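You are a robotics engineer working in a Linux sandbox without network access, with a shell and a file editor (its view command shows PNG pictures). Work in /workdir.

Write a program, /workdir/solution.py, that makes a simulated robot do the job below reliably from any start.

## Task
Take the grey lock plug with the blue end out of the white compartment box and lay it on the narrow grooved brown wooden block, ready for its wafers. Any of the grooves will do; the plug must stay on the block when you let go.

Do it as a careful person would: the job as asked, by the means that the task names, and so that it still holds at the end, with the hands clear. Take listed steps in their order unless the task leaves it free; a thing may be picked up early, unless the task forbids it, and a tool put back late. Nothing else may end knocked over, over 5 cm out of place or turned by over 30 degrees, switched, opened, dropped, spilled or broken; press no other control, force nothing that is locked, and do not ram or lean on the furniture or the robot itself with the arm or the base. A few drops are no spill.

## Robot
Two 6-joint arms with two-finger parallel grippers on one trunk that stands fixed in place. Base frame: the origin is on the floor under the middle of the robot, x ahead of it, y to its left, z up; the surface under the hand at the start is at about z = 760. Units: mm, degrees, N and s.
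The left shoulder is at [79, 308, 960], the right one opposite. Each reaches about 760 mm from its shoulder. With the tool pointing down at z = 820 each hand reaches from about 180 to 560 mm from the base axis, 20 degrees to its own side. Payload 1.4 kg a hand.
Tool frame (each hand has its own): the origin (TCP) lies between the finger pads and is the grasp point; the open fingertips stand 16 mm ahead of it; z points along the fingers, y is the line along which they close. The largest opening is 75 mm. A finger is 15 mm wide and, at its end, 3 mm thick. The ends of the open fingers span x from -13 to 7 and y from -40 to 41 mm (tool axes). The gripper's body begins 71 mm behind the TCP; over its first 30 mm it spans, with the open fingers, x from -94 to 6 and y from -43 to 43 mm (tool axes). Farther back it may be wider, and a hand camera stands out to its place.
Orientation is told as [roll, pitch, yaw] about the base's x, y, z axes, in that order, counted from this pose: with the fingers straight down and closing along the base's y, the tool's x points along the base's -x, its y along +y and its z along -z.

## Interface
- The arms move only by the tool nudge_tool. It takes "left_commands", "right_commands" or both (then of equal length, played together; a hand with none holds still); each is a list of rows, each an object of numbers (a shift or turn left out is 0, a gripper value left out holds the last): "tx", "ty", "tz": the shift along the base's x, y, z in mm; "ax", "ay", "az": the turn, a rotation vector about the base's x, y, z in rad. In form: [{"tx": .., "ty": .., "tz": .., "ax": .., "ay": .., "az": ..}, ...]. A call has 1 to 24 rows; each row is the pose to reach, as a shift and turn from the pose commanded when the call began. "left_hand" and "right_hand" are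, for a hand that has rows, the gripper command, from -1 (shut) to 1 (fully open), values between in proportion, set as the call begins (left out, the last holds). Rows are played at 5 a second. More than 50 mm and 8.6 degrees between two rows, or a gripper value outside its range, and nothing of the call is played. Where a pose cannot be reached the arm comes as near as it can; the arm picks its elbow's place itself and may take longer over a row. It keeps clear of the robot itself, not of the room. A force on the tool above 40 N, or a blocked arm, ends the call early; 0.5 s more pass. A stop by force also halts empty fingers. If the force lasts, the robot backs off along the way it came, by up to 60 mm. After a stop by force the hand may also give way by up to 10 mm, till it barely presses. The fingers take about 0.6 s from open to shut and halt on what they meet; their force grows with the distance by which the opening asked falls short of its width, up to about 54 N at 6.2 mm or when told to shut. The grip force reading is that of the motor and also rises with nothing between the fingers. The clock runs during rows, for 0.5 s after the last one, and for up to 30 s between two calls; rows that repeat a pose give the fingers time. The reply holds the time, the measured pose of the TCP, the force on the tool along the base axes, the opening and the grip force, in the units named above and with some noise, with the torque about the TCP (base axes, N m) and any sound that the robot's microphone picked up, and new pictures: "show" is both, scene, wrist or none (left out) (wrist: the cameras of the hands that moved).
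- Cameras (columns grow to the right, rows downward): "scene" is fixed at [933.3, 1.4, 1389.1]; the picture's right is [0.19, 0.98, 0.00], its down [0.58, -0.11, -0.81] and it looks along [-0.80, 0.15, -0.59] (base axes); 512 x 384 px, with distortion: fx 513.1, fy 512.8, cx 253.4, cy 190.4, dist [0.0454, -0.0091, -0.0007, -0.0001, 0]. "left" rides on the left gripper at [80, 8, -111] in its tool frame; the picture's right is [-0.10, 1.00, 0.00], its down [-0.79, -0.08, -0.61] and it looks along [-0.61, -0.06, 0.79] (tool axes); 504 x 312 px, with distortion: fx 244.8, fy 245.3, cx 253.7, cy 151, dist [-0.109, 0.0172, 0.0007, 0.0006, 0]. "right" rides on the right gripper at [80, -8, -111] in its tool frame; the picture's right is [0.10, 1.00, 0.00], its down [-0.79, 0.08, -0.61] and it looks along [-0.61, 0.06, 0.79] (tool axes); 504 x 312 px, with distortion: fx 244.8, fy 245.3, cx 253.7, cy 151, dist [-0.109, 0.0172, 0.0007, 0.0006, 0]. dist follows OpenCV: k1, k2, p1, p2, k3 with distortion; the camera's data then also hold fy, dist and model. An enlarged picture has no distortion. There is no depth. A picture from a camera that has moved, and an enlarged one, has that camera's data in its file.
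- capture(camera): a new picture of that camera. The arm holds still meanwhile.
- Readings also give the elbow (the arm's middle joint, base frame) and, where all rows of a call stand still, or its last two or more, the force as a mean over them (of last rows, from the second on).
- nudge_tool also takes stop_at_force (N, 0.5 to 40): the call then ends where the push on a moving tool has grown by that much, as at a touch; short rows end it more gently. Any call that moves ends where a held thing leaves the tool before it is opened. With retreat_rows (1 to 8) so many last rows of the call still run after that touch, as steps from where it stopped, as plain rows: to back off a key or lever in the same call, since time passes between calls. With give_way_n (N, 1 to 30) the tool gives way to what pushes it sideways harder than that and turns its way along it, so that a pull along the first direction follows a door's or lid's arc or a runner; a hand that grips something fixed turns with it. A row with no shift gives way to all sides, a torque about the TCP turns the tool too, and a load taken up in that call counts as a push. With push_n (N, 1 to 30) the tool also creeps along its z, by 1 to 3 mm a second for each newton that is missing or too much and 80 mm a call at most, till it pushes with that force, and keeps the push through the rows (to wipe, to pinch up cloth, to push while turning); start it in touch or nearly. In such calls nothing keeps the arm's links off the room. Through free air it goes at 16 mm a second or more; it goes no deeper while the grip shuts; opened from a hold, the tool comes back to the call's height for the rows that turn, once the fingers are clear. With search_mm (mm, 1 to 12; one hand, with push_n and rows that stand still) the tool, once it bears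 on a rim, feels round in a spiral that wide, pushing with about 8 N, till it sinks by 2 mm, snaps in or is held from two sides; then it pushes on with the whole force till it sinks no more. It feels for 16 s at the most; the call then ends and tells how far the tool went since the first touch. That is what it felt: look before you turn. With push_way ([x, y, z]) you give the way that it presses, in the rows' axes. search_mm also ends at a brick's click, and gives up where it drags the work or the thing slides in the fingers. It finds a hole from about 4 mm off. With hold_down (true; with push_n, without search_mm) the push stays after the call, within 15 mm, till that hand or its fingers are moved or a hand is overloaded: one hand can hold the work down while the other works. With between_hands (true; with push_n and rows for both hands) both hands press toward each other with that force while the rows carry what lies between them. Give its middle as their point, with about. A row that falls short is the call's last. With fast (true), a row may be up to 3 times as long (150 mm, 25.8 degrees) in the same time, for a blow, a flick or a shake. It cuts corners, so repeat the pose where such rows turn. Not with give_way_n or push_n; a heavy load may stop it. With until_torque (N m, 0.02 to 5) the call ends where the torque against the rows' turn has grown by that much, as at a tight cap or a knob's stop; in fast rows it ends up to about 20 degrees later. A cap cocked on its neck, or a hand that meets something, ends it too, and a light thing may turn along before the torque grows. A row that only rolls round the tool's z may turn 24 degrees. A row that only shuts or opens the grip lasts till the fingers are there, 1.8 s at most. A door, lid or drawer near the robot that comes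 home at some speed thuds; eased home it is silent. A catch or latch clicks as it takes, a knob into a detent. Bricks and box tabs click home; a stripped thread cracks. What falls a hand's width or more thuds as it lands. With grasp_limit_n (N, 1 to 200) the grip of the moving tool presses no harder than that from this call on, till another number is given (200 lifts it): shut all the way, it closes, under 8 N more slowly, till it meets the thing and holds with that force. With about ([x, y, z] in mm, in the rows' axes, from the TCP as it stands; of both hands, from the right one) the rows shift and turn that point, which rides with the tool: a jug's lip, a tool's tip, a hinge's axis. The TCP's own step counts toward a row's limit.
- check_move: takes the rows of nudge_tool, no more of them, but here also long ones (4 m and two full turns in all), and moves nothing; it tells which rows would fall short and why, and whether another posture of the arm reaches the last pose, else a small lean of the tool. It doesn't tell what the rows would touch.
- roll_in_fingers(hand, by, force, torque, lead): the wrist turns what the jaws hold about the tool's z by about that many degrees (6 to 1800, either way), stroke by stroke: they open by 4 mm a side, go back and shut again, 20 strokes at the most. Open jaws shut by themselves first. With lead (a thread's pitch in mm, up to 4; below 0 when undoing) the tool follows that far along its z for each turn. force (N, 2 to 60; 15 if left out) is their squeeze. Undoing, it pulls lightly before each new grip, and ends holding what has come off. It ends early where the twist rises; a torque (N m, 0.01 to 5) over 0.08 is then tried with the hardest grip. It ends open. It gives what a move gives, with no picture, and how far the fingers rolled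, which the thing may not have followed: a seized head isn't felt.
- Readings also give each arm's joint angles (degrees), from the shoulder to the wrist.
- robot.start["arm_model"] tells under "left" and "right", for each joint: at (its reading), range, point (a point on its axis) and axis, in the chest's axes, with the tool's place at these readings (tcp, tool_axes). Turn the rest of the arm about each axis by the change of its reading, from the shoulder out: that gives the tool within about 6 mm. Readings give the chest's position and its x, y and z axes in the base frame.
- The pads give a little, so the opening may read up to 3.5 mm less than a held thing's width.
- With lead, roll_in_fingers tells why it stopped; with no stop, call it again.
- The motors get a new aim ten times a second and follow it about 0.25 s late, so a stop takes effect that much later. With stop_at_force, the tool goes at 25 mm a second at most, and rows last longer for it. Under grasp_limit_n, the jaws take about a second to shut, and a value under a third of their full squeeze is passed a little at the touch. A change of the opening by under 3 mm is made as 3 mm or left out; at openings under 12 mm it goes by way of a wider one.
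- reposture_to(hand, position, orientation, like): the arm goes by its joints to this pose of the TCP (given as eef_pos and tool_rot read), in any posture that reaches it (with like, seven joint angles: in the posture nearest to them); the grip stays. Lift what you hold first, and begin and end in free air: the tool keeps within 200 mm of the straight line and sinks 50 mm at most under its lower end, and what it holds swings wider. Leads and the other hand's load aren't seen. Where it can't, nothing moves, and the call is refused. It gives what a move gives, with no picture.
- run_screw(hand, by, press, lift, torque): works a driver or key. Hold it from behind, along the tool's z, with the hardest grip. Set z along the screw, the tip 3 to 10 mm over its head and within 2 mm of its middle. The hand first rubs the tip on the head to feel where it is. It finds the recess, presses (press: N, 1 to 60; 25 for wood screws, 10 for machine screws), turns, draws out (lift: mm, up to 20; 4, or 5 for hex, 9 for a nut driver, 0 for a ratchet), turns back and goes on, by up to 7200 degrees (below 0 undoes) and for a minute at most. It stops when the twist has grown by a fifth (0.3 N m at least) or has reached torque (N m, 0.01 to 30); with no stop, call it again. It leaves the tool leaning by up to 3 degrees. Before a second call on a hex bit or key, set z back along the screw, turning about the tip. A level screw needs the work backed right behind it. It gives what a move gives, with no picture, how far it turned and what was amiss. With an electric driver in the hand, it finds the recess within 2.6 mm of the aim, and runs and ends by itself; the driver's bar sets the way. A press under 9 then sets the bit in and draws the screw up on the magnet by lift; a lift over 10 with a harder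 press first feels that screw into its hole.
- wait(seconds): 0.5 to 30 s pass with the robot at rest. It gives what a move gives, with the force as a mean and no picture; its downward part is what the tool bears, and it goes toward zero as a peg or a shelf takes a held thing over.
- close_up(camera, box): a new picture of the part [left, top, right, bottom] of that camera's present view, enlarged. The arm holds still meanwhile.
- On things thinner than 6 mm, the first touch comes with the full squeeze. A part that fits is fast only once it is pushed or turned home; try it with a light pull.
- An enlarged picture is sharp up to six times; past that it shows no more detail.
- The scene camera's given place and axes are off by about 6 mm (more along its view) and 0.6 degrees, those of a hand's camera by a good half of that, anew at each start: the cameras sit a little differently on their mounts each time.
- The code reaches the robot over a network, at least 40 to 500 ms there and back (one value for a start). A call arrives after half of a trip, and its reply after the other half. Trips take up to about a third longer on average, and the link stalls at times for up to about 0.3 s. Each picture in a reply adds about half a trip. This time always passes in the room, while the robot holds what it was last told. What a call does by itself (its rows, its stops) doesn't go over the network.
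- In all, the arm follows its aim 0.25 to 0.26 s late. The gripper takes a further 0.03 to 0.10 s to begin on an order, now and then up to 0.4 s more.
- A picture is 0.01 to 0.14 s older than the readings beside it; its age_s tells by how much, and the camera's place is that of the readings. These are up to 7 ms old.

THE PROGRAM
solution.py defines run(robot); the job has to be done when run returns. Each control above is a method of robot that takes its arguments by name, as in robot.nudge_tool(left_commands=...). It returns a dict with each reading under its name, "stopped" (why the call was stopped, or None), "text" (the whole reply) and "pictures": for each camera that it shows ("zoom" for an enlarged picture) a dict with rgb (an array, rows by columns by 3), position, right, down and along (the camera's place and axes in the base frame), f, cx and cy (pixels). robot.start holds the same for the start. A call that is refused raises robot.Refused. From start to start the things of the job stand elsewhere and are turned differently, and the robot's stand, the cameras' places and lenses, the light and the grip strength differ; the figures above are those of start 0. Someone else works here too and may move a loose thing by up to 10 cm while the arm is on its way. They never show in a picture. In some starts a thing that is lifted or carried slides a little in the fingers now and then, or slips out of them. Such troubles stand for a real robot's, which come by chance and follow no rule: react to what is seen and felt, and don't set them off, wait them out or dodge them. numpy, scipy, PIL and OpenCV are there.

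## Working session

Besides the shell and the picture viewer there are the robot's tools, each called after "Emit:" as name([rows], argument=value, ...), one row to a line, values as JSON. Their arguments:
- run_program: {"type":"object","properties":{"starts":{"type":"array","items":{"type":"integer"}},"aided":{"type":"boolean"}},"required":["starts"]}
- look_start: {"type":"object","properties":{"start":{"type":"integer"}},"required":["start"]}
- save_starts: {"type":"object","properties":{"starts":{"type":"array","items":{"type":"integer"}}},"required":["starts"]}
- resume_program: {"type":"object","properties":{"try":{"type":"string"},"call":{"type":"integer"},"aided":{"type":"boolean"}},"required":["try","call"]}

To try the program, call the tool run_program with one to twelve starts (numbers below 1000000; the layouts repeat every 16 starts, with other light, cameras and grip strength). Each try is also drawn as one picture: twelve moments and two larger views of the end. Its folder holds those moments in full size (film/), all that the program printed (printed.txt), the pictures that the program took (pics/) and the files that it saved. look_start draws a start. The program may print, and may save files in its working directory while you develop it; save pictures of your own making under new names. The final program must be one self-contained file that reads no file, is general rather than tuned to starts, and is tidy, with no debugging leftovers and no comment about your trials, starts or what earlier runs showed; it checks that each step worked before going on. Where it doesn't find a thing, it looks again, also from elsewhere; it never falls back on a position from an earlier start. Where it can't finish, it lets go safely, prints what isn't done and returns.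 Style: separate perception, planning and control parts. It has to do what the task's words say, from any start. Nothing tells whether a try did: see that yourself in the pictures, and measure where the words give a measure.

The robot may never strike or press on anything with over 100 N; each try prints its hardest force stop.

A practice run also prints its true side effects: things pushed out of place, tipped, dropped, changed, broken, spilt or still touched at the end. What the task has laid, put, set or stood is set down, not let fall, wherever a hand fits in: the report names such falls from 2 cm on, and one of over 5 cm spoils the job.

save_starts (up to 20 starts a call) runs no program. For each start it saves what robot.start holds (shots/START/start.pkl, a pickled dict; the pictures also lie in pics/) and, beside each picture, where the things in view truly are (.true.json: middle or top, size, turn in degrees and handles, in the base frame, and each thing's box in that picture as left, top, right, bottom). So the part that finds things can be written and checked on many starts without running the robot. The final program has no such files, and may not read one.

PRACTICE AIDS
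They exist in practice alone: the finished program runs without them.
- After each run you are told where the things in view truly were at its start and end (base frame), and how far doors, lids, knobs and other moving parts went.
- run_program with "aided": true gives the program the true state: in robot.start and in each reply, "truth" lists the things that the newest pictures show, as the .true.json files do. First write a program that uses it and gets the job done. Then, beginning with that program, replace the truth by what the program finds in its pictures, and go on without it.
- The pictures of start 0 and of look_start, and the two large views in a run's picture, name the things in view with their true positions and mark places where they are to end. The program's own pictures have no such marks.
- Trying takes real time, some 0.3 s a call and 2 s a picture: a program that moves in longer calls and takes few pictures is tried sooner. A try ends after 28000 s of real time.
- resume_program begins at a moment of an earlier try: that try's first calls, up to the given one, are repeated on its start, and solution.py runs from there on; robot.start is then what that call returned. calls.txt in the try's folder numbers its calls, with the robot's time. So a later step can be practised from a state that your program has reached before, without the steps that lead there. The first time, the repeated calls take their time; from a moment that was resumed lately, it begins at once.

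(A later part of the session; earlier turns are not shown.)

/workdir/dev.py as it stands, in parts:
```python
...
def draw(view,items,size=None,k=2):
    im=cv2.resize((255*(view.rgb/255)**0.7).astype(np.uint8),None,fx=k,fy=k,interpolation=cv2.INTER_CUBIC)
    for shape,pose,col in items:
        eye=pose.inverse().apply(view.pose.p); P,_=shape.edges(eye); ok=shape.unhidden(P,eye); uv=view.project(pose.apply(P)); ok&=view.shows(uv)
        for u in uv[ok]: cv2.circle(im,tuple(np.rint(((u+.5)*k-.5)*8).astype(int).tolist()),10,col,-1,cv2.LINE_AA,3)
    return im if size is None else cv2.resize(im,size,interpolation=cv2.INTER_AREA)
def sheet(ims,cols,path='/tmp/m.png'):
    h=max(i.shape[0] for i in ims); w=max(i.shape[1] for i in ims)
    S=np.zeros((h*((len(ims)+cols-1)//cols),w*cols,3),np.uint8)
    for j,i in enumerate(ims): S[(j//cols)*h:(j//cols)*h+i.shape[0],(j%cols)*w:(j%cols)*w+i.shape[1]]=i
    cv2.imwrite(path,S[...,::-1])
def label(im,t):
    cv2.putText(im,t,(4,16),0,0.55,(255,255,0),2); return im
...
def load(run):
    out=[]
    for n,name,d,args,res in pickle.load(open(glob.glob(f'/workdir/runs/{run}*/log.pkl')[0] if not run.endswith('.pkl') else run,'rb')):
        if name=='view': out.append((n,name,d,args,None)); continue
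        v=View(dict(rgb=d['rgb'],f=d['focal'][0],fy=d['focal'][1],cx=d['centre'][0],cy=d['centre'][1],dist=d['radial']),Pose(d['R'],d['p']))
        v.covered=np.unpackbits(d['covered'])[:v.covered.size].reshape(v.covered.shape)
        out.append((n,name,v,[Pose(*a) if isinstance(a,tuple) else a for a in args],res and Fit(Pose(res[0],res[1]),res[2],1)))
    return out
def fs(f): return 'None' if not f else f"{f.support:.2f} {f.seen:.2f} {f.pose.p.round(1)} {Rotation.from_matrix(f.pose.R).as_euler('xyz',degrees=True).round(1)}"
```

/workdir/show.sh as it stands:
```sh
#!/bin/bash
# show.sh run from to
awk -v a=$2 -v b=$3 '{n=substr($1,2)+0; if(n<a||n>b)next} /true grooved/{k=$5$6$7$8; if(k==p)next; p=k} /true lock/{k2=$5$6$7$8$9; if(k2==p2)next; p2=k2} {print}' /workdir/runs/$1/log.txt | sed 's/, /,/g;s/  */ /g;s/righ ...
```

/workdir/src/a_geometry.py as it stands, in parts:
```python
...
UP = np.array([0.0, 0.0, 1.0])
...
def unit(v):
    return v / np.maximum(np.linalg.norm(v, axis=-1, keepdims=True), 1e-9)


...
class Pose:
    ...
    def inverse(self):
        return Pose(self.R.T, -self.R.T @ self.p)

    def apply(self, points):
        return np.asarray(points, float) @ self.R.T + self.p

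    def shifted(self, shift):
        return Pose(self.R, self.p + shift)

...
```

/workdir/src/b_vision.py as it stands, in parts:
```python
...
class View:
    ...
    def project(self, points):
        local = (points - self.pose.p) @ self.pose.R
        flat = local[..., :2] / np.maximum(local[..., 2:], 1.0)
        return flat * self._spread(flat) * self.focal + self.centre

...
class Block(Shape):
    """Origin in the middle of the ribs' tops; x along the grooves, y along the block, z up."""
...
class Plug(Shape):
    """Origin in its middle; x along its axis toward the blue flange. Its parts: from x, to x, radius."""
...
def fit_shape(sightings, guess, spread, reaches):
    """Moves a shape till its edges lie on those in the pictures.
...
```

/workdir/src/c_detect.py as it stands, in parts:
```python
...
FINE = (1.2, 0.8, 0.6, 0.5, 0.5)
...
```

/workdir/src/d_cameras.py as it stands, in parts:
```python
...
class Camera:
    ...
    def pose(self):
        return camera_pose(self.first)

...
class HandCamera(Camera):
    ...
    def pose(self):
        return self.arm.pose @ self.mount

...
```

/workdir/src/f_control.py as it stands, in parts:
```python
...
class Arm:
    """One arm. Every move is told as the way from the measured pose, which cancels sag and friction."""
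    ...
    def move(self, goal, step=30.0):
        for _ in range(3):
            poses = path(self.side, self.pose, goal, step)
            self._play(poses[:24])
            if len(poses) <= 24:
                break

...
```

View /workdir/runs/016_start24/film.png

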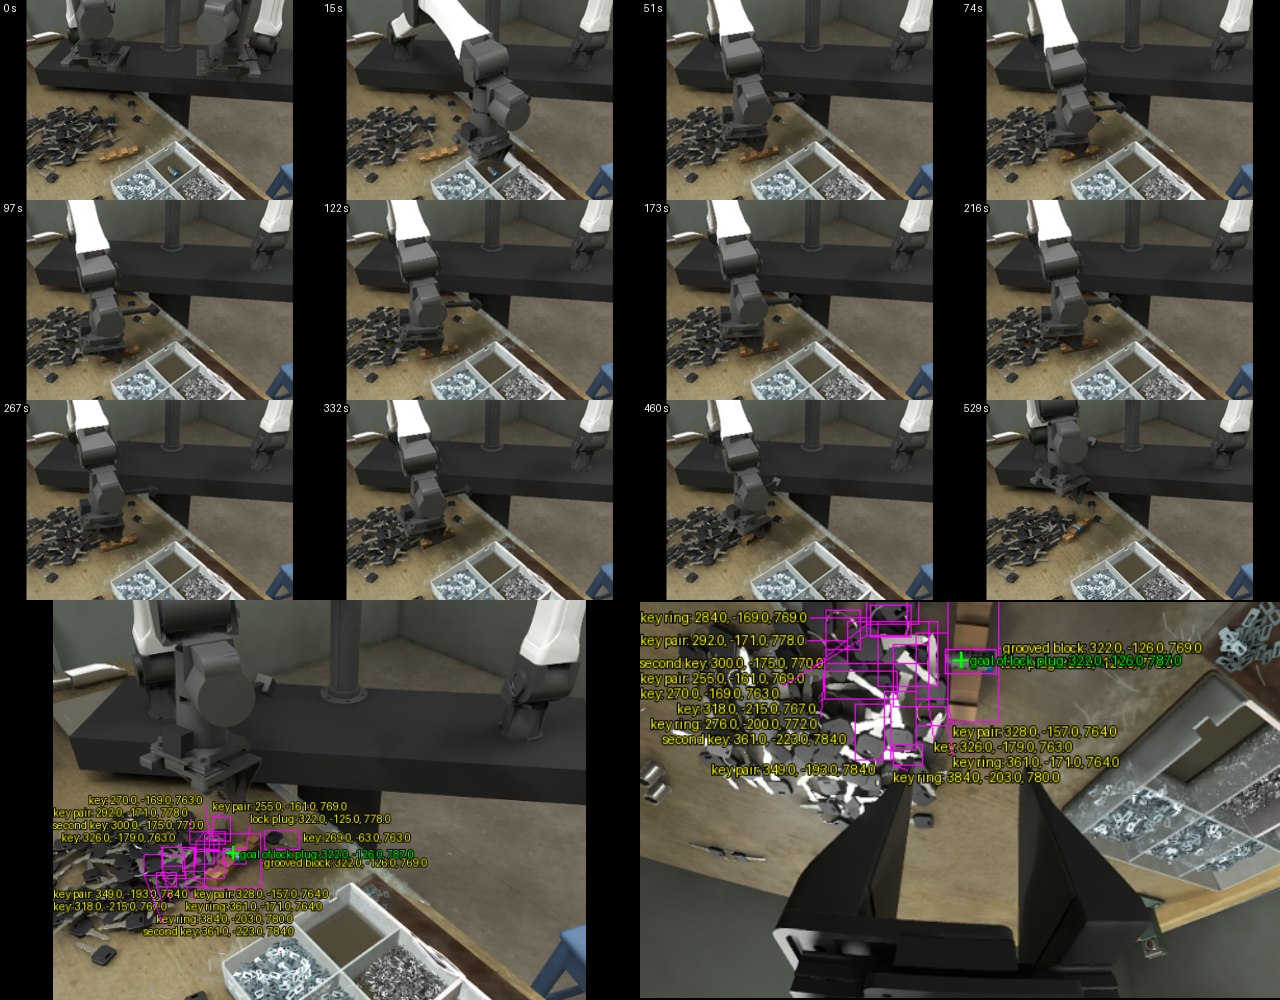

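```bash
cd /workdir && cat dev.py; cat /tmp/p3.py
```

```text
import glob,pickle,numpy as np,cv2,json,os,sys
SRC=''.join(open(f).read() for f in sorted(glob.glob('/workdir/src/*.py')))
exec(compile(SRC,'SRC','exec'),globals())
def draw(view,items,size=None,k=2):
    im=cv2.resize((255*(view.rgb/255)**0.7).astype(np.uint8),None,fx=k,fy=k,interpolation=cv2.INTER_CUBIC)
    for shape,pose,col in items:
        eye=pose.inverse().apply(view.pose.p); P,_=shape.edges(eye); ok=shape.unhidden(P,eye); uv=view.project(pose.apply(P)); ok&=view.shows(uv)
        for u in uv[ok]: cv2.circle(im,tuple(np.rint(((u+.5)*k-.5)*8).astype(int).tolist()),10,col,-1,cv2.LINE_AA,3)
    return im if size is None else cv2.resize(im,size,interpolation=cv2.INTER_AREA)
def sheet(ims,cols,path='/tmp/m.png'):
    h=max(i.shape[0] for i in ims); w=max(i.shape[1] for i in ims)
    S=np.zeros((h*((len(ims)+cols-1)//cols),w*cols,3),np.uint8)
    for j,i in enumerate(ims): S[(j//cols)*h:(j//cols)*h+i.shape[0],(j%cols)*w:(j%cols)*w+i.shape[1]]=i
    cv2.imwrite(path,S[...,::-1])
def label(im,t):
    cv2.putText(im,t,(4,16),0,0.55,(255,255,0),2); return im
def pic(r): return list(r['pictures'].values())[0]
def load(run):
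    out=[]
    for n,name,d,args,res in pickle.load(open(glob.glob(f'/workdir/runs/{run}*/log.pkl')[0] if not run.endswith('.pkl') else run,'rb')):
        if name=='view': out.append((n,name,d,args,None)); continue
        v=View(dict(rgb=d['rgb'],f=d['focal'][0],fy=d['focal'][1],cx=d['centre'][0],cy=d['centre'][1],dist=d['radial']),Pose(d['R'],d['p']))
        v.covered=np.unpackbits(d['covered'])[:v.covered.size].reshape(v.covered.shape)
        out.append((n,name,v,[Pose(*a) if isinstance(a,tuple) else a for a in args],res and Fit(Pose(res[0],res[1]),res[2],1)))
    return out
def fs(f): return 'None' if not f else f"{f.support:.2f} {f.seen:.2f} {f.pose.p.round(1)} {Rotation.from_matrix(f.pose.R).as_euler('xyz',degrees=True).round(1)}"
exec(open('/workdir/dev.py').read())
import time
from multiprocessing import Pool
cv2.setNumThreads(1)
V=[]
for s in range(16,24):
    log=dict(pickle.load(open(f'runs/006_start{s}/log.pkl','rb')))
    for n in ('sp','p880','p840'): V.append((f'{s}{n}',View(pic(log[n])),None,None))
for r in sys.argv[1:]:
  for d in sorted(glob.glob(f'runs/{r}*')):
    V+=[(f'{d[5:]}:{n}',v,a[0] if a else None,f) for n,k,v,a,f in load(d[5:]) if k=='plug']
def work(i):
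    t=time.process_time(); return plug_in(V[i][1],V[i][2]),time.process_time()-t
with Pool(2) as p: R=p.map(work,range(len(V)))
print(np.mean([r[1] for r in R]),len(R))
print(np.sort([round(f.support,2) for f,_ in R if f]))
for (n,v,e,f0),(f,_) in zip(V,R):
    if not f or (f0 and (np.linalg.norm(f.pose.p-f0.pose.p)>1.5 or f.support<f0.support-.03)) or (':' in n and not f0): print(n,fs(f0),'->',fs(f))
```

```bash
cd /workdir && cat > /tmp/v1.py <<'E'
exec(open('/workdir/dev.py').read())
L=load('016_start24')
ims=[]
for n,k,v,a,f in L:
    if k in('plug','held_plug_in') and n in (18,43,55,59,73,88):
        im=draw(v,[(Plug(),f.pose,(255,0,0))],size=(660,408))
        ims.append(label(im,f'{n} {fs(f)}'))
sheet(ims,2)
E
python /tmp/v1.py
```

```text
(no output)
```

View /tmp/m.png

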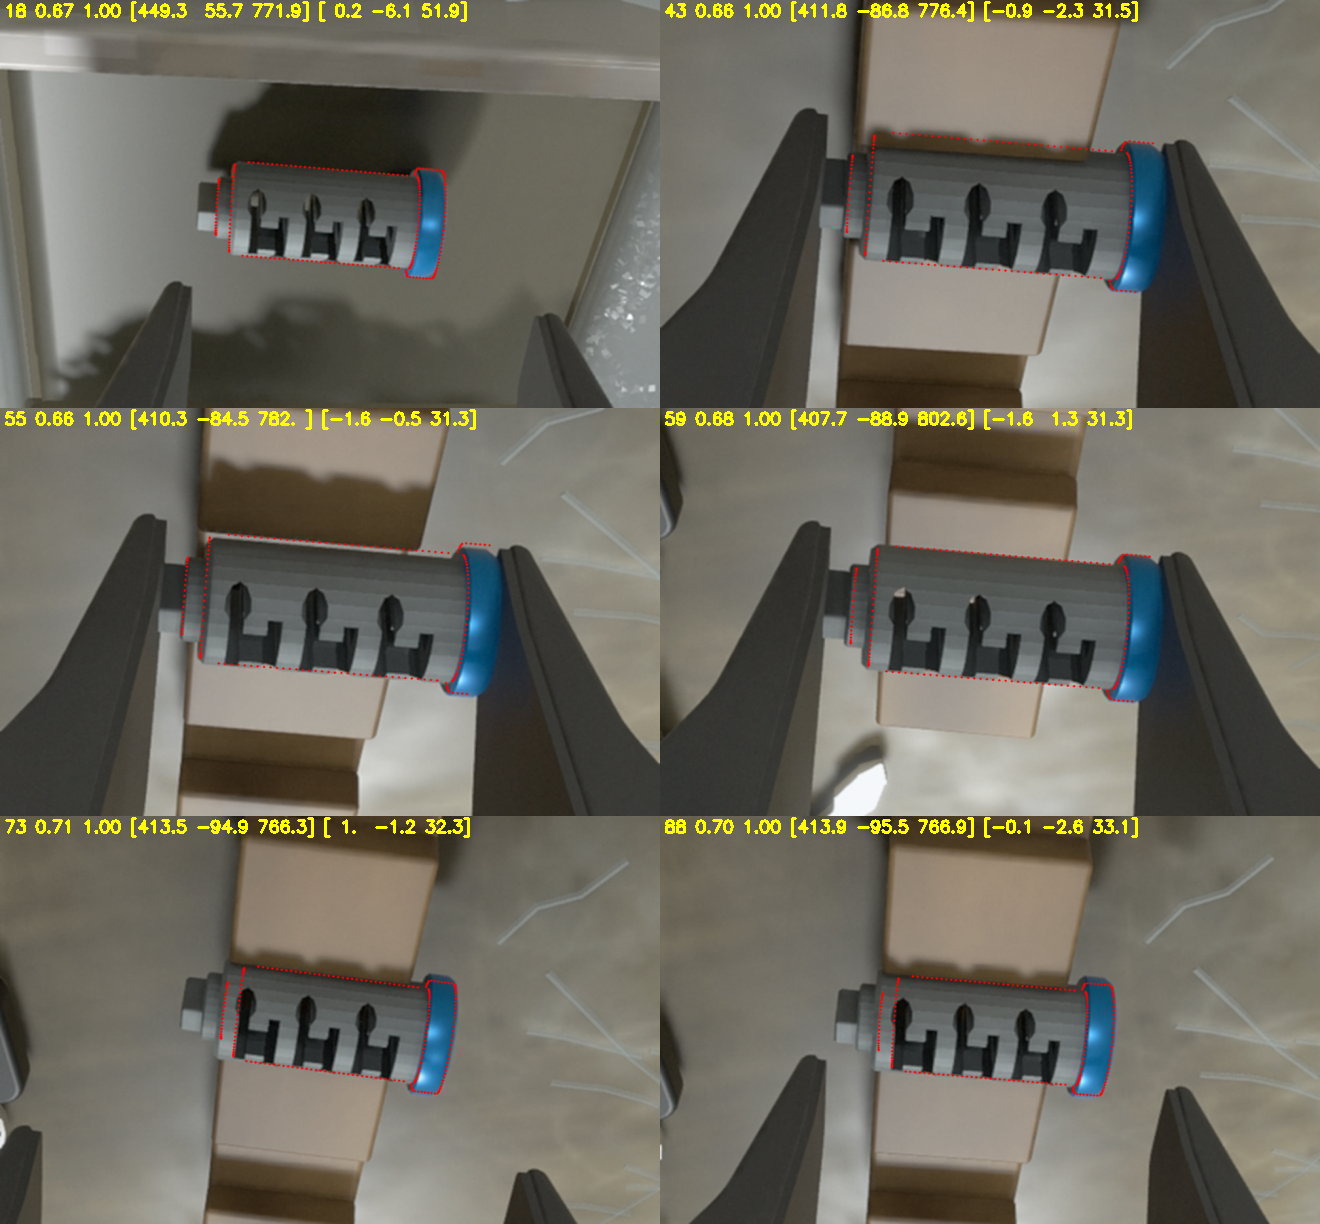

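```bash
cd /workdir && ./show.sh 016_start28 28 52 | cut -c1-170; grep -h "chk" runs/016_start28/log.txt | sed 's/^\[[0-9]*\] *//;s/[0-9]\+/N/g' | sort | uniq -c; ./show.sh 016_start30 30 40; grep -E "SETBACK|seat|grip " runs/016_start30/log.txt
```

```text
[28] true lock plug [413.0,10.0,827.0] -135.0 1
[28] true grooved block [217.0,-59.0,769.0] -47.0 0
[28] held_plug_in fit 0.64 0.84 [413.0,12.7,826.4] [-0.5,-3.3,46.2]
[28] held [-2.7,0.5,15.8] [-168.2,-0.0,90.0]
[29] chk every row is in reach
[29] seat Seat(groove=0.0,flipped=False,pitch=0,roll=0)
[30] mv r n=17 d=[-196.7,-81.1,-0.5] -> [214.8,-63.8,849.7] [3.1,-11.0,41.6] F[1.5,2.3,-0.3] o=32.0 g=52.9 
[31] true lock plug [223.0,-66.0,836.0] -49.0 4
[31] held_plug_in fit 0.65 0.84 [217.3,-60.6,836.6] [0.8,-3.0,132.1]
[31] held [-1.5,0.1,13.8] [-168.2,0.0,90.0]
[32] block fit 0.61 0.87 [209.6,-51.4,777.9] [-0.7,-0.2,132.8]
[33] mv r n=1 d=[-9.2,10.4,0.0] -> [203.4,-53.9,850.0] [0.7,-12.7,43.4] F[-0.4,-0.1,-0.7] o=32.0 g=52.8 
[34] true lock plug [211.0,-55.0,837.0] -48.0 3
[34] block fit 0.56 0.91 [207.5,-54.5,782.1] [2.0,-2.4,132.7]
[35] mv r n=4 d=[1.6,-3.1,-33.0] -> [205.3,-52.5,821.5] [2.1,-11.1,42.4] F[-3.5,-2.0,2.1] o=32.0 g=53.4 
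[36] true lock plug [212.0,-54.0,808.0] -48.0 4
[36] held_plug_in fit 0.63 0.84 [207.3,-49.5,808.1] [0.8,-2.2,132.8]
[36] held [-1.4,0.1,13.8] [-168.2,0.0,90.0]
[37] block None
[39] block fit 0.60 0.55 [187.1,-76.3,782.3] [2.5,-3.2,132.6]
[40] block None
[41] block None
[42] block None
[44] block fit 0.59 0.55 [186.9,-76.3,782.4] [2.6,-2.7,132.5]
[45] block fit 0.54 0.77 [204.5,33.2,768.7] [0.9,-19.8,-0.7]
[45] SETBACK lost sight of the block
[46] mv r n=2 d=[1.3,2.7,19.7] -> [204.1,-54.9,832.9] [1.8,-9.6,42.5] F[0.3,-0.2,-4.4] o=32.0 g=53.1 
[47] mv r n=1 d=[0.0,0.0,7.9] -> [204.8,-55.0,841.5] [1.9,-9.8,42.4] F[-0.9,0.6,-2.2] o=32.0 g=53.3 
[48] true lock plug [212.0,-56.0,828.0] -48.0 5
[48] held_plug_in fit 0.63 0.84 [206.9,-52.1,828.4] [2.0,-1.9,132.7]
[48] held [-1.3,0.1,13.7] [-168.2,0.0,90.0]
[49] chk right hand would fall short: row 5,6 (row 5: the arm would meet the robot's body; short by 60.0 mm and 0.0 de
[50] chk right hand would fall short: row 5,6 (row 5: the arm would meet the robot's body; short by 59.0 mm and 0.0 de
[51] chk right hand would fall short: row 5,6 (row 5: the arm would meet the robot's body; short by 60.0 mm and 0.0 de
[52] chk right hand would fall short: row 5,6 (row 5: the arm would meet the robot's body; short by 63.0 mm and 0.0 de
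      2 chk every row is in reach
    771 chk right hand would fall short: row N, N (row N: the arm would meet the robot's body; short by N.N mm and N.N de
     57 chk right hand would fall short: row N, N, N (row N: the arm would meet the robot's body; short by N.N mm and N.N 
     12 chk right hand would fall short: row N, N, N, N (row N: the arm would meet the robot's body; short by N.N mm and 
     51 chk right hand would fall short: row N, N, N, N (row N: the arm would meet the robot's body; short by N.N mm and N
[30] mv r n=2 d=[0.0,0.0,16.5] -> [442.0,-16.1,842.6] [3.5,-11.1,-44.8] F[-4.8,-3.9,-2.5] o=32.1 g=60.4 
[31] true lock plug [447.0,-26.0,828.0] -135.0 1
[31] true grooved block [202.0,-106.0,771.0] -32.0 7
[31] held_plug_in fit 0.64 0.84 [446.2,-17.9,829.6] [0.8,-3.7,45.8]
[31] held [-2.2,0.4,14.7] [-168.1,0.0,90.0]
[32] chk every row is in reach
[32] seat Seat(groove=0.0,flipped=False,pitch=0,roll=0)
[33] mv r n=20 d=[-232.9,-102.5,-0.2] -> [215.4,-116.2,850.2] [9.8,-11.5,56.2] F[3.3,2.2,-0.4] o=32.1 g=59.8 
[34] true lock plug [219.0,-122.0,836.0] -33.0 9
[34] held_plug_in fit 0.70 0.84 [215.6,-109.3,836.1] [0.1,-9.6,148.2]
[34] held [-2.5,0.5,15.2] [-168.1,0.0,90.0]
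[35] block fit 0.61 0.82 [199.4,-93.6,782.2] [-3.9,-5.9,148.7]
[36] mv r n=2 d=[-18.6,16.1,0.0] -> [193.5,-100.2,851.7] [6.3,-15.3,57.6] F[3.5,1.9,-0.7] o=32.1 g=60.3 
[37] true lock plug [199.0,-107.0,836.0] -32.0 5
[37] block fit 0.65 0.88 [199.1,-92.7,782.1] [-3.7,-7.3,149.0]
[38] mv r n=4 d=[3.0,1.2,-34.0] -> [197.4,-97.5,823.8] [7.1,-16.1,56.9] F[-3.4,-1.1,0.8] o=32.1 g=60.0 SHORT 
[39] true lock plug [203.0,-104.0,808.0] -32.0 5
[39] held_plug_in fit 0.70 0.84 [198.6,-92.3,811.0] [-4.3,-6.9,148.8]
[39] held [-1.2,0.1,13.4] [-168.1,0.0,90.0]
[40] block fit 0.65 0.70 [198.7,-95.5,783.6] [-2.1,-6.9,148.7]
[8] grip Grip(side=-90, lean=12.0, pitch=0)
[32] seat Seat(groove=0.0, flipped=False, pitch=0, roll=0)
[103] SETBACK the plug doesn't get into the groove
[106] seat Seat(groove=-30.0, flipped=False, pitch=0, roll=0)
[123] SETBACK the plug doesn't lie in a groove
[139] grip Grip(side=-90, lean=12.0, pitch=-3)
[157] seat Seat(groove=-30.0, flipped=False, pitch=0, roll=0)
[220] SETBACK the plug doesn't get into the groove
[254] seat Seat(groove=-30.0, flipped=False, pitch=-6, roll=12)
```

```bash
cd /workdir && cat > /tmp/v1.py <<'E'
exec(open('/workdir/dev.py').read())
ims=[]
for r,ns in (('016_start28',(32,34,37,40)),('016_start30',(35,37,40,50))):
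  for n,k,v,a,f in load(r):
    if k=='block' and n in ns:
        im=draw(v,[(Block(),f.pose,(255,0,0))] if f else [(Block(),a[0],(0,255,255))] if a[0] else [],size=(504,312))
        ims.append(label(im,f'{r[-2:]} {n} {fs(f)}'))
sheet(ims,3)
E
python /tmp/v1.py
```

```text
(no output)
```

View /tmp/m.png

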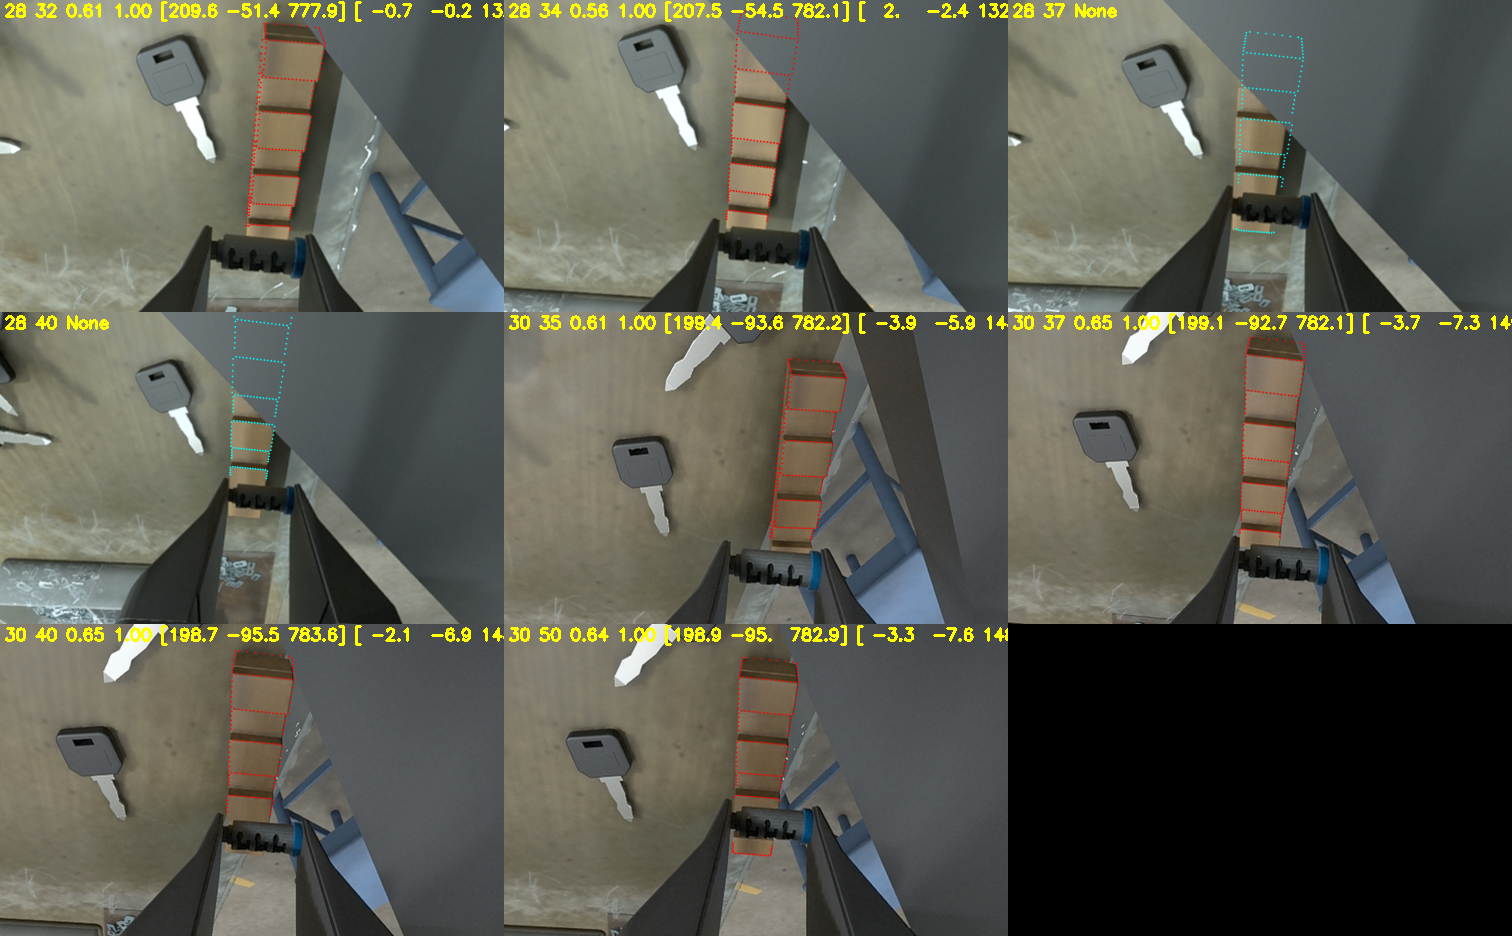

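```bash
cd /workdir && sed -n 52,58p runs/016_start24/calls.txt | cut -c1-160; cp solution.py /tmp/sol_dev.py; cat src/a_geometry.py src/b_vision.py src/c_detect.py src/d_cameras.py src/e_plan.py src/f_control.py > /tmp/base.py; cat > /tmp/exp.py <<'E'
def st(robot,arm,tag):
    r=robot.capture(camera='right')
    t={x['name']:(x['centre'],x['yaw'],x['tilt']) for x in r['truth'] if x['name'] in('lock plug','grooved block')}
    open('log.txt','a').write(f"{tag} {arm.pose.p} F{arm.force} {t}\n")
def run(robot):
    arm=Arm(robot,'right'); st(robot,arm,'start')
    for k in range(4):
        arm.move(arm.pose.shifted(-UP*7),4.0); st(robot,arm,f'press{k}')
E
cat /tmp/base.py /tmp/exp.py > solution.py
```

```text
52 58.4 s nudge_tool
53 59.8 s nudge_tool
54 60.7 s nudge_tool
55 61.0 s close_up
56 61.4 s close_up
57 63.0 s nudge_tool
58 64.2 s nudge_tool
```

Emit:
resume_program(try="016_start24", call=53, aided=true)

```text
start 24: the program ran to its end; ended at 67 s after 9 calls; force stops 0; side effects: work plug is still touched; picture: runs/017_start24/film.png
truly, at the start (base frame, mm): lock plug middle [450.0, 48.0, 770.0], turned -135.0 degrees; grooved block middle [412.0, -97.0, 769.0], turned -154.0 degrees; key pair middle [313.0, -147.0, 779.0], turned 83.0 degrees; second key middle [323.0, -152.0, 769.0], turned to 51.1 degrees (shut -150.0, open 150.0); key ring middle [302.0, -155.0, 769.0], turned to -28.9 degrees (shut -150.0, open 150.0); key ring middle [301.0, -179.0, 774.0], turned to -40.8 degrees (shut -150.0, open 150.0); key pair middle [267.0, -156.0, 769.0], turned -168.0 degrees; key pair middle [349.0, -192.0, 785.0], turned 157.0 degrees; key middle [333.0, -157.0, 763.0], turned -38.0 degrees; second key middle [285.0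, -196.0, 771.0], turned to 9.0 degrees (shut -150.0, open 150.0); key middle [273.0, -165.0, 763.0], turned 166.0 degrees; key pair middle [361.0, -126.0, 764.0], turned 131.0 degrees; key ring middle [384.0, -203.0, 781.0], turned to 17.8 degrees (shut -150.0, open 150.0); second key middle [352.0, -248.0, 794.0], turned to 47.5 degrees (shut -150.0, open 150.0); key middle [318.0, -216.0, 767.0], turned -108.0 degrees; second key middle [362.0, -229.0, 784.0], turned to 19.4 degrees (shut -150.0, open 150.0)
truly, at the end (base frame, mm): lock plug middle [415.0, -91.0, 778.0], turned -155.0 degrees; grooved block middle [413.0, -93.0, 769.0], turned -155.0 degrees; key pair middle [361.0, -126.0, 764.0], turned 131.0 degrees; key ring middle [378.0, -156.0, 764.0], turned to -39.6 degrees (shut -150.0, open 150.0); second key middle [384.0, -178.0, 763.0], turned to 32.5 degrees (shut -150.0, open 150.0); second key middle [393.0, -187.0, 769.0], turned to 24.1 degrees (shut -150.0, open 150.0); key middle [333.0, -157.0, 763.0], turned -38.0 degrees; second key middle [323.0, -152.0, 769.0], turned to 51.1 degrees (shut -150.0, open 150.0); second key middle [407.0, -205.0, 779.0], turned to 1.8 degrees (shut -150.0, open 150.0); key ring middle [384.0, -203.0, 781.0], turned to 17.8 degrees (shut -150.0, open 150.0); key ring middle [403.0, -207.0, 769.0], turned to -35.6 degrees (shut -150.0, open 150.0); key pair middle [349.0, -192.0, 785.0], turned 157.0 degrees; key pair middle [313.0, -147.0, 779.0], turned 83.0 degrees; second key middle [440.0, -210.0, 763.0], turned to -2.8 degrees (shut -150.0, open 150.0); key ring middle [302.0, -155.0, 769.0], turned to -28.9 degrees (shut -150.0, open 150.0); second key middle [425.0, -218.0, 775.0], turned to 39.9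 degrees (shut -150.0, open 150.0)
truly, parts that move: second key turns from -150 (shut) to 150 (open) degrees: 51.1 at the start, 51.1 to 51.1 on the way, 51.1 at the end; key ring turns from -150 (shut) to 150 (open) degrees: -28.9 at the start, -28.9 to -28.9 on the way, -28.9 at the end; key ring turns from -150 (shut) to 150 (open) degrees: -40.8 at the start, -40.8 to -40.8 on the way, -40.8 at the end; second key turns from -150 (shut) to 150 (open) degrees: 9 at the start, 9 to 9 on the way, 9 at the end; key ring turns from -150 (shut) to 150 (open) degrees: 17.8 at the start, 17.8 to 17.8 on the way, 17.8 at the end; second key turns from -150 (shut) to 150 (open) degrees: 47.5 at the start, 47.5 to 47.5 on the way, 47.5 at the end; second key turns from -150 (shut) to 150 (open) degrees: 19.4 at the start, 19.4 to 19.4 on the way, 19.4 at the end; key ring turns from -150 (shut) to 150 (open) degrees: -39.6 at the start, -39.6 to -39.6 on the way, -39.6 at the end
```

```bash
cd /workdir && cat runs/017_start24/log.txt; cat > /tmp/lag.py <<'E'
import re,glob,numpy as np
from scipy.spatial.transform import Rotation as Ro
for f in sorted(glob.glob('/workdir/runs/01[56]_start*/log.txt')):
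    prev=None;prevd=None
    for l in open(f):
        m=re.search(r'mv r n=(\d+) d=(\[.*?\]) (.*?)-> (\[.*?\]) (\[.*?\])',l)
        if not m: continue
        d,p,r=(np.array(eval(m.group(i))) for i in (2,4,5))
        if prev is not None and d[2]>20 and np.hypot(*d[:2])<3.3 and prev[0][2]<800 and int(l[1:l.index(']')])<130:
            o=prev[0][:2]-(79,-308); R=np.hypot(*o); o=o/R; t=np.array([-o[1],o[0]])
            lag=d-(p-prev[0]); dr=np.degrees((Ro.from_euler('xyz',prev[1],degrees=True)*Ro.from_euler('xyz',r,degrees=True).inv()).as_rotvec())
            print(f[14:25],l[:l.index(']')+1],f'R={R:.0f} dz={d[2]:.0f} lag out {lag[:2]@o:.1f} tan {lag[:2]@t:.1f} up {lag[2]:.1f} rot tan {dr[:2]@t:.1f} out {dr[:2]@o:.1f} z {dr[2]:.1f}')
        prev=(p,r)
E
python /tmp/lag.py
```

```text
start [407.8 -82.3 794.5] F[0.4 1.1 6.1] {'lock plug': ([413.0, -93.0, 782.0], -156.0, 2), 'grooved block': ([412.0, -95.0, 769.0], -154.0, 0)}
press0 [408.5 -82.7 790.3] F[-1.  -0.8  6.7] {'lock plug': ([414.0, -93.0, 778.0], -155.0, 1), 'grooved block': ([411.0, -93.0, 769.0], -155.0, 0)}
press1 [409.  -82.4 789.8] F[-0.9 -0.6  9.7] {'lock plug': ([414.0, -92.0, 778.0], -155.0, 1), 'grooved block': ([412.0, -93.0, 769.0], -155.0, 0)}
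press2 [409.1 -81.5 789.3] F[-1.2 -0.4 13.4] {'lock plug': ([415.0, -92.0, 778.0], -155.0, 1), 'grooved block': ([412.0, -93.0, 769.0], -155.0, 0)}
press3 [410.2 -82.2 788.7] F[-5.9 -2.  17.3] {'lock plug': ([415.0, -92.0, 778.0], -155.0, 1), 'grooved block': ([413.0, -93.0, 769.0], -155.0, 0)}
015_start19 [27] R=467 dz=58 lag out 8.1 tan 0.2 up 15.9 rot tan -1.9 out -0.1 z -0.1
015_start19 [47] R=343 dz=35 lag out 5.3 tan -0.2 up 7.9 rot tan -1.4 out -0.0 z -0.1
015_start24 [27] R=517 dz=58 lag out 5.0 tan -0.1 up 18.5 rot tan -1.9 out -0.1 z 0.0
015_start24 [48] R=399 dz=52 lag out 7.7 tan 0.1 up 13.1 rot tan -2.0 out -0.2 z 0.1
015_start24 [94] R=396 dz=52 lag out 10.6 tan -0.3 up 11.3 rot tan -2.2 out -0.0 z 0.0
015_start24 [116] R=387 dz=35 lag out 5.6 tan -1.0 up 11.3 rot tan -1.6 out -0.1 z -0.1
016_start17 [27] R=508 dz=58 lag out 3.1 tan 0.5 up 14.3 rot tan -1.4 out -0.1 z -0.0
016_start17 [48] R=395 dz=35 lag out 8.9 tan -0.9 up 12.9 rot tan -2.3 out -0.2 z -0.0
016_start24 [25] R=517 dz=58 lag out 5.5 tan -0.3 up 17.5 rot tan -1.7 out -0.1 z -0.1
016_start24 [45] R=398 dz=22 lag out 8.1 tan 0.3 up 14.5 rot tan -2.0 out -0.1 z 0.1
016_start24 [57] R=399 dz=22 lag out 9.1 tan -1.0 up 16.1 rot tan -2.0 out -0.1 z -0.0
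016_start24 [70] R=395 dz=35 lag out 8.4 tan -0.1 up 13.5 rot tan -1.8 out -0.1 z 0.1
016_start24 [94] R=393 dz=58 lag out 4.8 tan 0.1 up 13.7 rot tan -1.1 out -0.0 z 0.0
016_start24 [113] R=392 dz=22 lag out 11.7 tan -0.1 up 16.3 rot tan -2.4 out -0.1 z 0.0
016_start24 [127] R=385 dz=22 lag out 11.1 tan -0.3 up 15.3 rot tan -2.1 out -0.2 z -0.0
016_start28 [26] R=464 dz=58 lag out 6.5 tan -0.7 up 19.4 rot tan -1.6 out -0.1 z -0.1
016_start29 [25] R=513 dz=58 lag out 4.7 tan -0.2 up 18.8 rot tan -1.6 out -0.2 z -0.1
016_start29 [45] R=395 dz=22 lag out 9.5 tan -0.2 up 14.5 rot tan -2.2 out -0.1 z 0.0
016_start29 [57] R=393 dz=35 lag out 5.7 tan 0.3 up 11.5 rot tan -1.5 out -0.1 z -0.0
016_start30 [29] R=470 dz=58 lag out 6.6 tan -0.3 up 16.5 rot tan -1.9 out -0.1 z -0.1
016_start30 [120] R=270 dz=35 lag out 5.8 tan -0.6 up 7.0 rot tan -1.4 out -0.2 z -0.1
016_start31 [23] R=466 dz=58 lag out 5.5 tan 0.1 up 17.5 rot tan -1.8 out -0.1 z -0.0
016_start31 [43] R=352 dz=35 lag out 6.0 tan 0.0 up 10.2 rot tan -1.5 out -0.1 z 0.0
```

```bash
cd /workdir && cat > /tmp/v2.py <<'E'
exec(open('/workdir/dev.py').read())
for r in ('016_start24','016_start30'):
  for n,k,v,a,f in load(r):
    if k=='plug' and f and 60<n<140 and n not in (73,78,79):
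        sight=unit(f.pose.p-v.pose.p); piv=f.pose.apply((14.3,0,0)); s2=unit(piv-v.pose.p)
        out=[]
        for d in range(-24,9,4):
            g=fit_shape([(v,Plug())],f.pose.shifted(s2*d),(10,10,10,.1,3,10),FINE)
            out.append(f'{g.pose.p[2]:.0f}:{g.support:.2f}')
        print(r[-2:],n,f'{f.pose.p[2]:.0f}:{f.support:.2f}','|',*out)
E
python /tmp/v2.py; ./show.sh 016_start30 116 124
```

```text
24 72 766:0.70 | 781:0.57 776:0.57 776:0.56 776:0.56 769:0.66 766:0.70 766:0.70 766:0.70 755:0.64
24 77 765:0.69 | 775:0.64 775:0.64 775:0.64 775:0.64 768:0.66 765:0.69 765:0.69 765:0.69 765:0.69
24 84 764:0.67 | 775:0.66 775:0.66 775:0.66 775:0.66 775:0.66 768:0.66 764:0.67 764:0.67 764:0.67
24 86 765:0.69 | 777:0.54 775:0.64 775:0.64 775:0.64 769:0.64 765:0.68 765:0.69 765:0.69 752:0.65
24 88 767:0.70 | 778:0.60 777:0.63 776:0.55 775:0.53 769:0.61 767:0.70 767:0.71 767:0.70 759:0.67
30 122 775:0.61 | 791:0.43 785:0.54 784:0.55 784:0.56 782:0.56 775:0.61 775:0.61 772:0.63 772:0.63
30 126 774:0.66 | 793:0.47 784:0.62 784:0.62 784:0.62 781:0.61 774:0.66 774:0.66 770:0.64 770:0.64
30 127 774:0.66 | 794:0.46 784:0.61 784:0.61 784:0.61 781:0.60 774:0.66 774:0.66 770:0.64 770:0.64
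30 128 774:0.66 | 794:0.44 784:0.62 784:0.62 784:0.61 781:0.61 774:0.66 774:0.66 771:0.66 771:0.66
[116] mv r n=1 d=[0.0,0.0,6.8] -> [212.9,-74.0,795.5] [7.8,-14.7,57.0] F[-2.5,-0.9,1.3] o=32.1 g=60.1 
[117] true lock plug [218.0,-80.0,780.0] -32.0 6
[117] true grooved block [203.0,-106.0,771.0] -32.0 6
[117] held_plug_in fit 0.57 0.84 [213.6,-69.4,783.8] [-3.0,-7.6,149.0]
[117] held [-0.6,-0.0,12.5] [-168.1,0.0,90.0]
[118] block fit 0.75 0.70 [199.3,-95.8,781.4] [-2.7,-7.4,148.7]
[118] lay miss down [0.1,-0.3,-1.0]
[119] mv r n=3 d=[0.0,0.0,0.0] {'': 0.33333333333333326} -> [213.0,-74.1,795.5] [7.9,-14.7,56.9] F[-0.4,0.3,1.4] o=50.1 g=0.1 
[120] mv r n=3 d=[1.5,2.6,35.0] -> [211.1,-76.2,823.5] [8.0,-13.3,57.0] F[1.8,2.1,-2.7] o=50.1 g=0.1 
[121] mv r n=1 d=[0.0,0.0,7.0] -> [211.2,-75.6,830.0] [8.0,-13.4,57.0] F[-0.7,-0.3,-1.9] o=50.1 g=0.0 
[122] plug fit 0.61 1.00 [215.8,-59.1,775.4] [0.1,-2.4,145.6]
[123] block fit 0.68 0.85 [199.1,-94.5,782.6] [-2.7,-5.1,148.6]
[123] SETBACK the plug doesn't lie in a groove
[124] mv r n=2 d=[1.5,2.6,19.9] -> [214.1,-72.9,849.9] [8.0,-13.4,57.0] F[0.1,-0.4,-4.2] o=50.1 g=0.1 
```

```bash
cd /workdir && cat > /tmp/v3.py <<'E'
exec(open('/workdir/dev.py').read())
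ims=[]
for r in ('016_start24','016_start30','016_start17','016_start29','016_start31','016_start28','015_start19'):
  L=[x for x in load(r) if x[1]=='plug' and x[4] and 10<x[0]<24]
  n,k,v,a,f=L[-1]
  xs=np.arange(-19,18,0.05); an=np.radians(np.arange(-100,100,1.0))
  eye=f.pose.inverse().apply(v.pose.p); t=np.arctan2(eye[2],eye[1])
  P=np.stack(np.broadcast_arrays(xs[None],6.3*np.cos(an+np.pi/2)[:,None],6.3*np.sin(an+np.pi/2)[:,None]),-1)
  uv=v.project(f.pose.apply(P)).astype(np.float32)
  im=cv2.remap(v.rgb,uv,None,cv2.INTER_CUBIC)
  prof=np.log(im[80:125].mean((0,2))+10); g=np.gradient(ndimage.gaussian_filter1d(prof,2))
  pk=[i for i in range(1,len(g)-1) if abs(g[i])>abs(g[i-1]) and abs(g[i])>=abs(g[i+1]) and abs(g[i])>0.02]
  print(r,n,round(np.degrees(t)),[f'{xs[i]:.2f}{"+" if g[i]>0 else "-"}' for i in pk])
  ims.append((255*(im.clip(0,255)/255)**.6).astype(np.uint8))
sheet(ims[:6],2)
E
python /tmp/v3.py
```

```text
016_start24 18 50 ['-16.25+', '-13.65+', '-11.40+', '-9.30-', '-8.30+', '-5.85-', '-4.70+', '-2.15-', '-1.15+', '1.30-', '1.90+', '2.55+', '5.05-', '5.90+', '8.35-', '8.85+', '9.65+', '12.55-', '13.10+']
016_start30 21 47 ['-13.65+', '-12.15-', '-11.55+', '-9.55-', '-9.25+', '-8.70-', '-8.30+', '-6.00-', '-5.65+', '-5.10-', '-4.75+', '-2.35-', '-2.05+', '-1.60-', '-1.20+', '1.15-', '1.45+', '1.75-', '2.50+', '4.85-', '5.35-', '6.05+', '8.35-', '9.00+', '9.75+', '12.55-', '13.10+', '16.15+']
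016_start17 22 49 ['-16.15+', '-11.40+', '-9.25-', '-8.25+', '-5.80-', '-4.75+', '-2.05-', '-1.20+', '1.45-', '2.50+', '5.10-', '5.90+', '8.50-', '8.90+', '9.65+', '12.55-', '13.10+']
016_start29 17 51 ['-16.15+', '-13.55+', '-11.50+', '-9.35-', '-9.00+', '-8.25+', '-5.85-', '-5.10-', '-4.75+', '-2.15-', '-1.20+', '1.35-', '2.50+', '5.00-', '5.35+', '5.95+', '8.45-', '9.00+', '9.70+', '12.60-', '13.05+']
016_start31 17 48 ['-17.00+', '-14.30+', '-12.00+', '-9.95-', '-9.35-', '-8.75+', '-6.30-', '-5.60+', '-5.05+', '-2.60-', '-1.40+', '0.45-', '1.05-', '1.45+', '2.30+', '4.70-', '5.10+', '5.45+', '6.00+', '7.75-', '8.35-', '8.75+', '9.15+', '9.60+', '12.60-', '13.20+']
016_start28 19 51 ['-16.20+', '-13.65+', '-11.45+', '-9.35-', '-9.00+', '-8.30+', '-5.85-', '-4.75+', '-2.15-', '-1.15+', '1.30-', '2.10+', '2.50+', '5.05-', '5.40+', '6.05+', '8.50-', '8.90+', '9.70+', '12.60-', '13.10+']
015_start19 17 51 ['-16.20+', '-14.00-', '-13.65+', '-11.45+', '-9.45-', '-9.10+', '-8.30+', '-5.95-', '-4.70+', '-2.25-', '-1.90+', '-1.15+', '1.25-', '2.05+', '2.55+', '4.95-', '5.30+', '6.00+', '8.40-', '8.85+', '9.75+', '12.55-', '13.05+', '16.05+']
```

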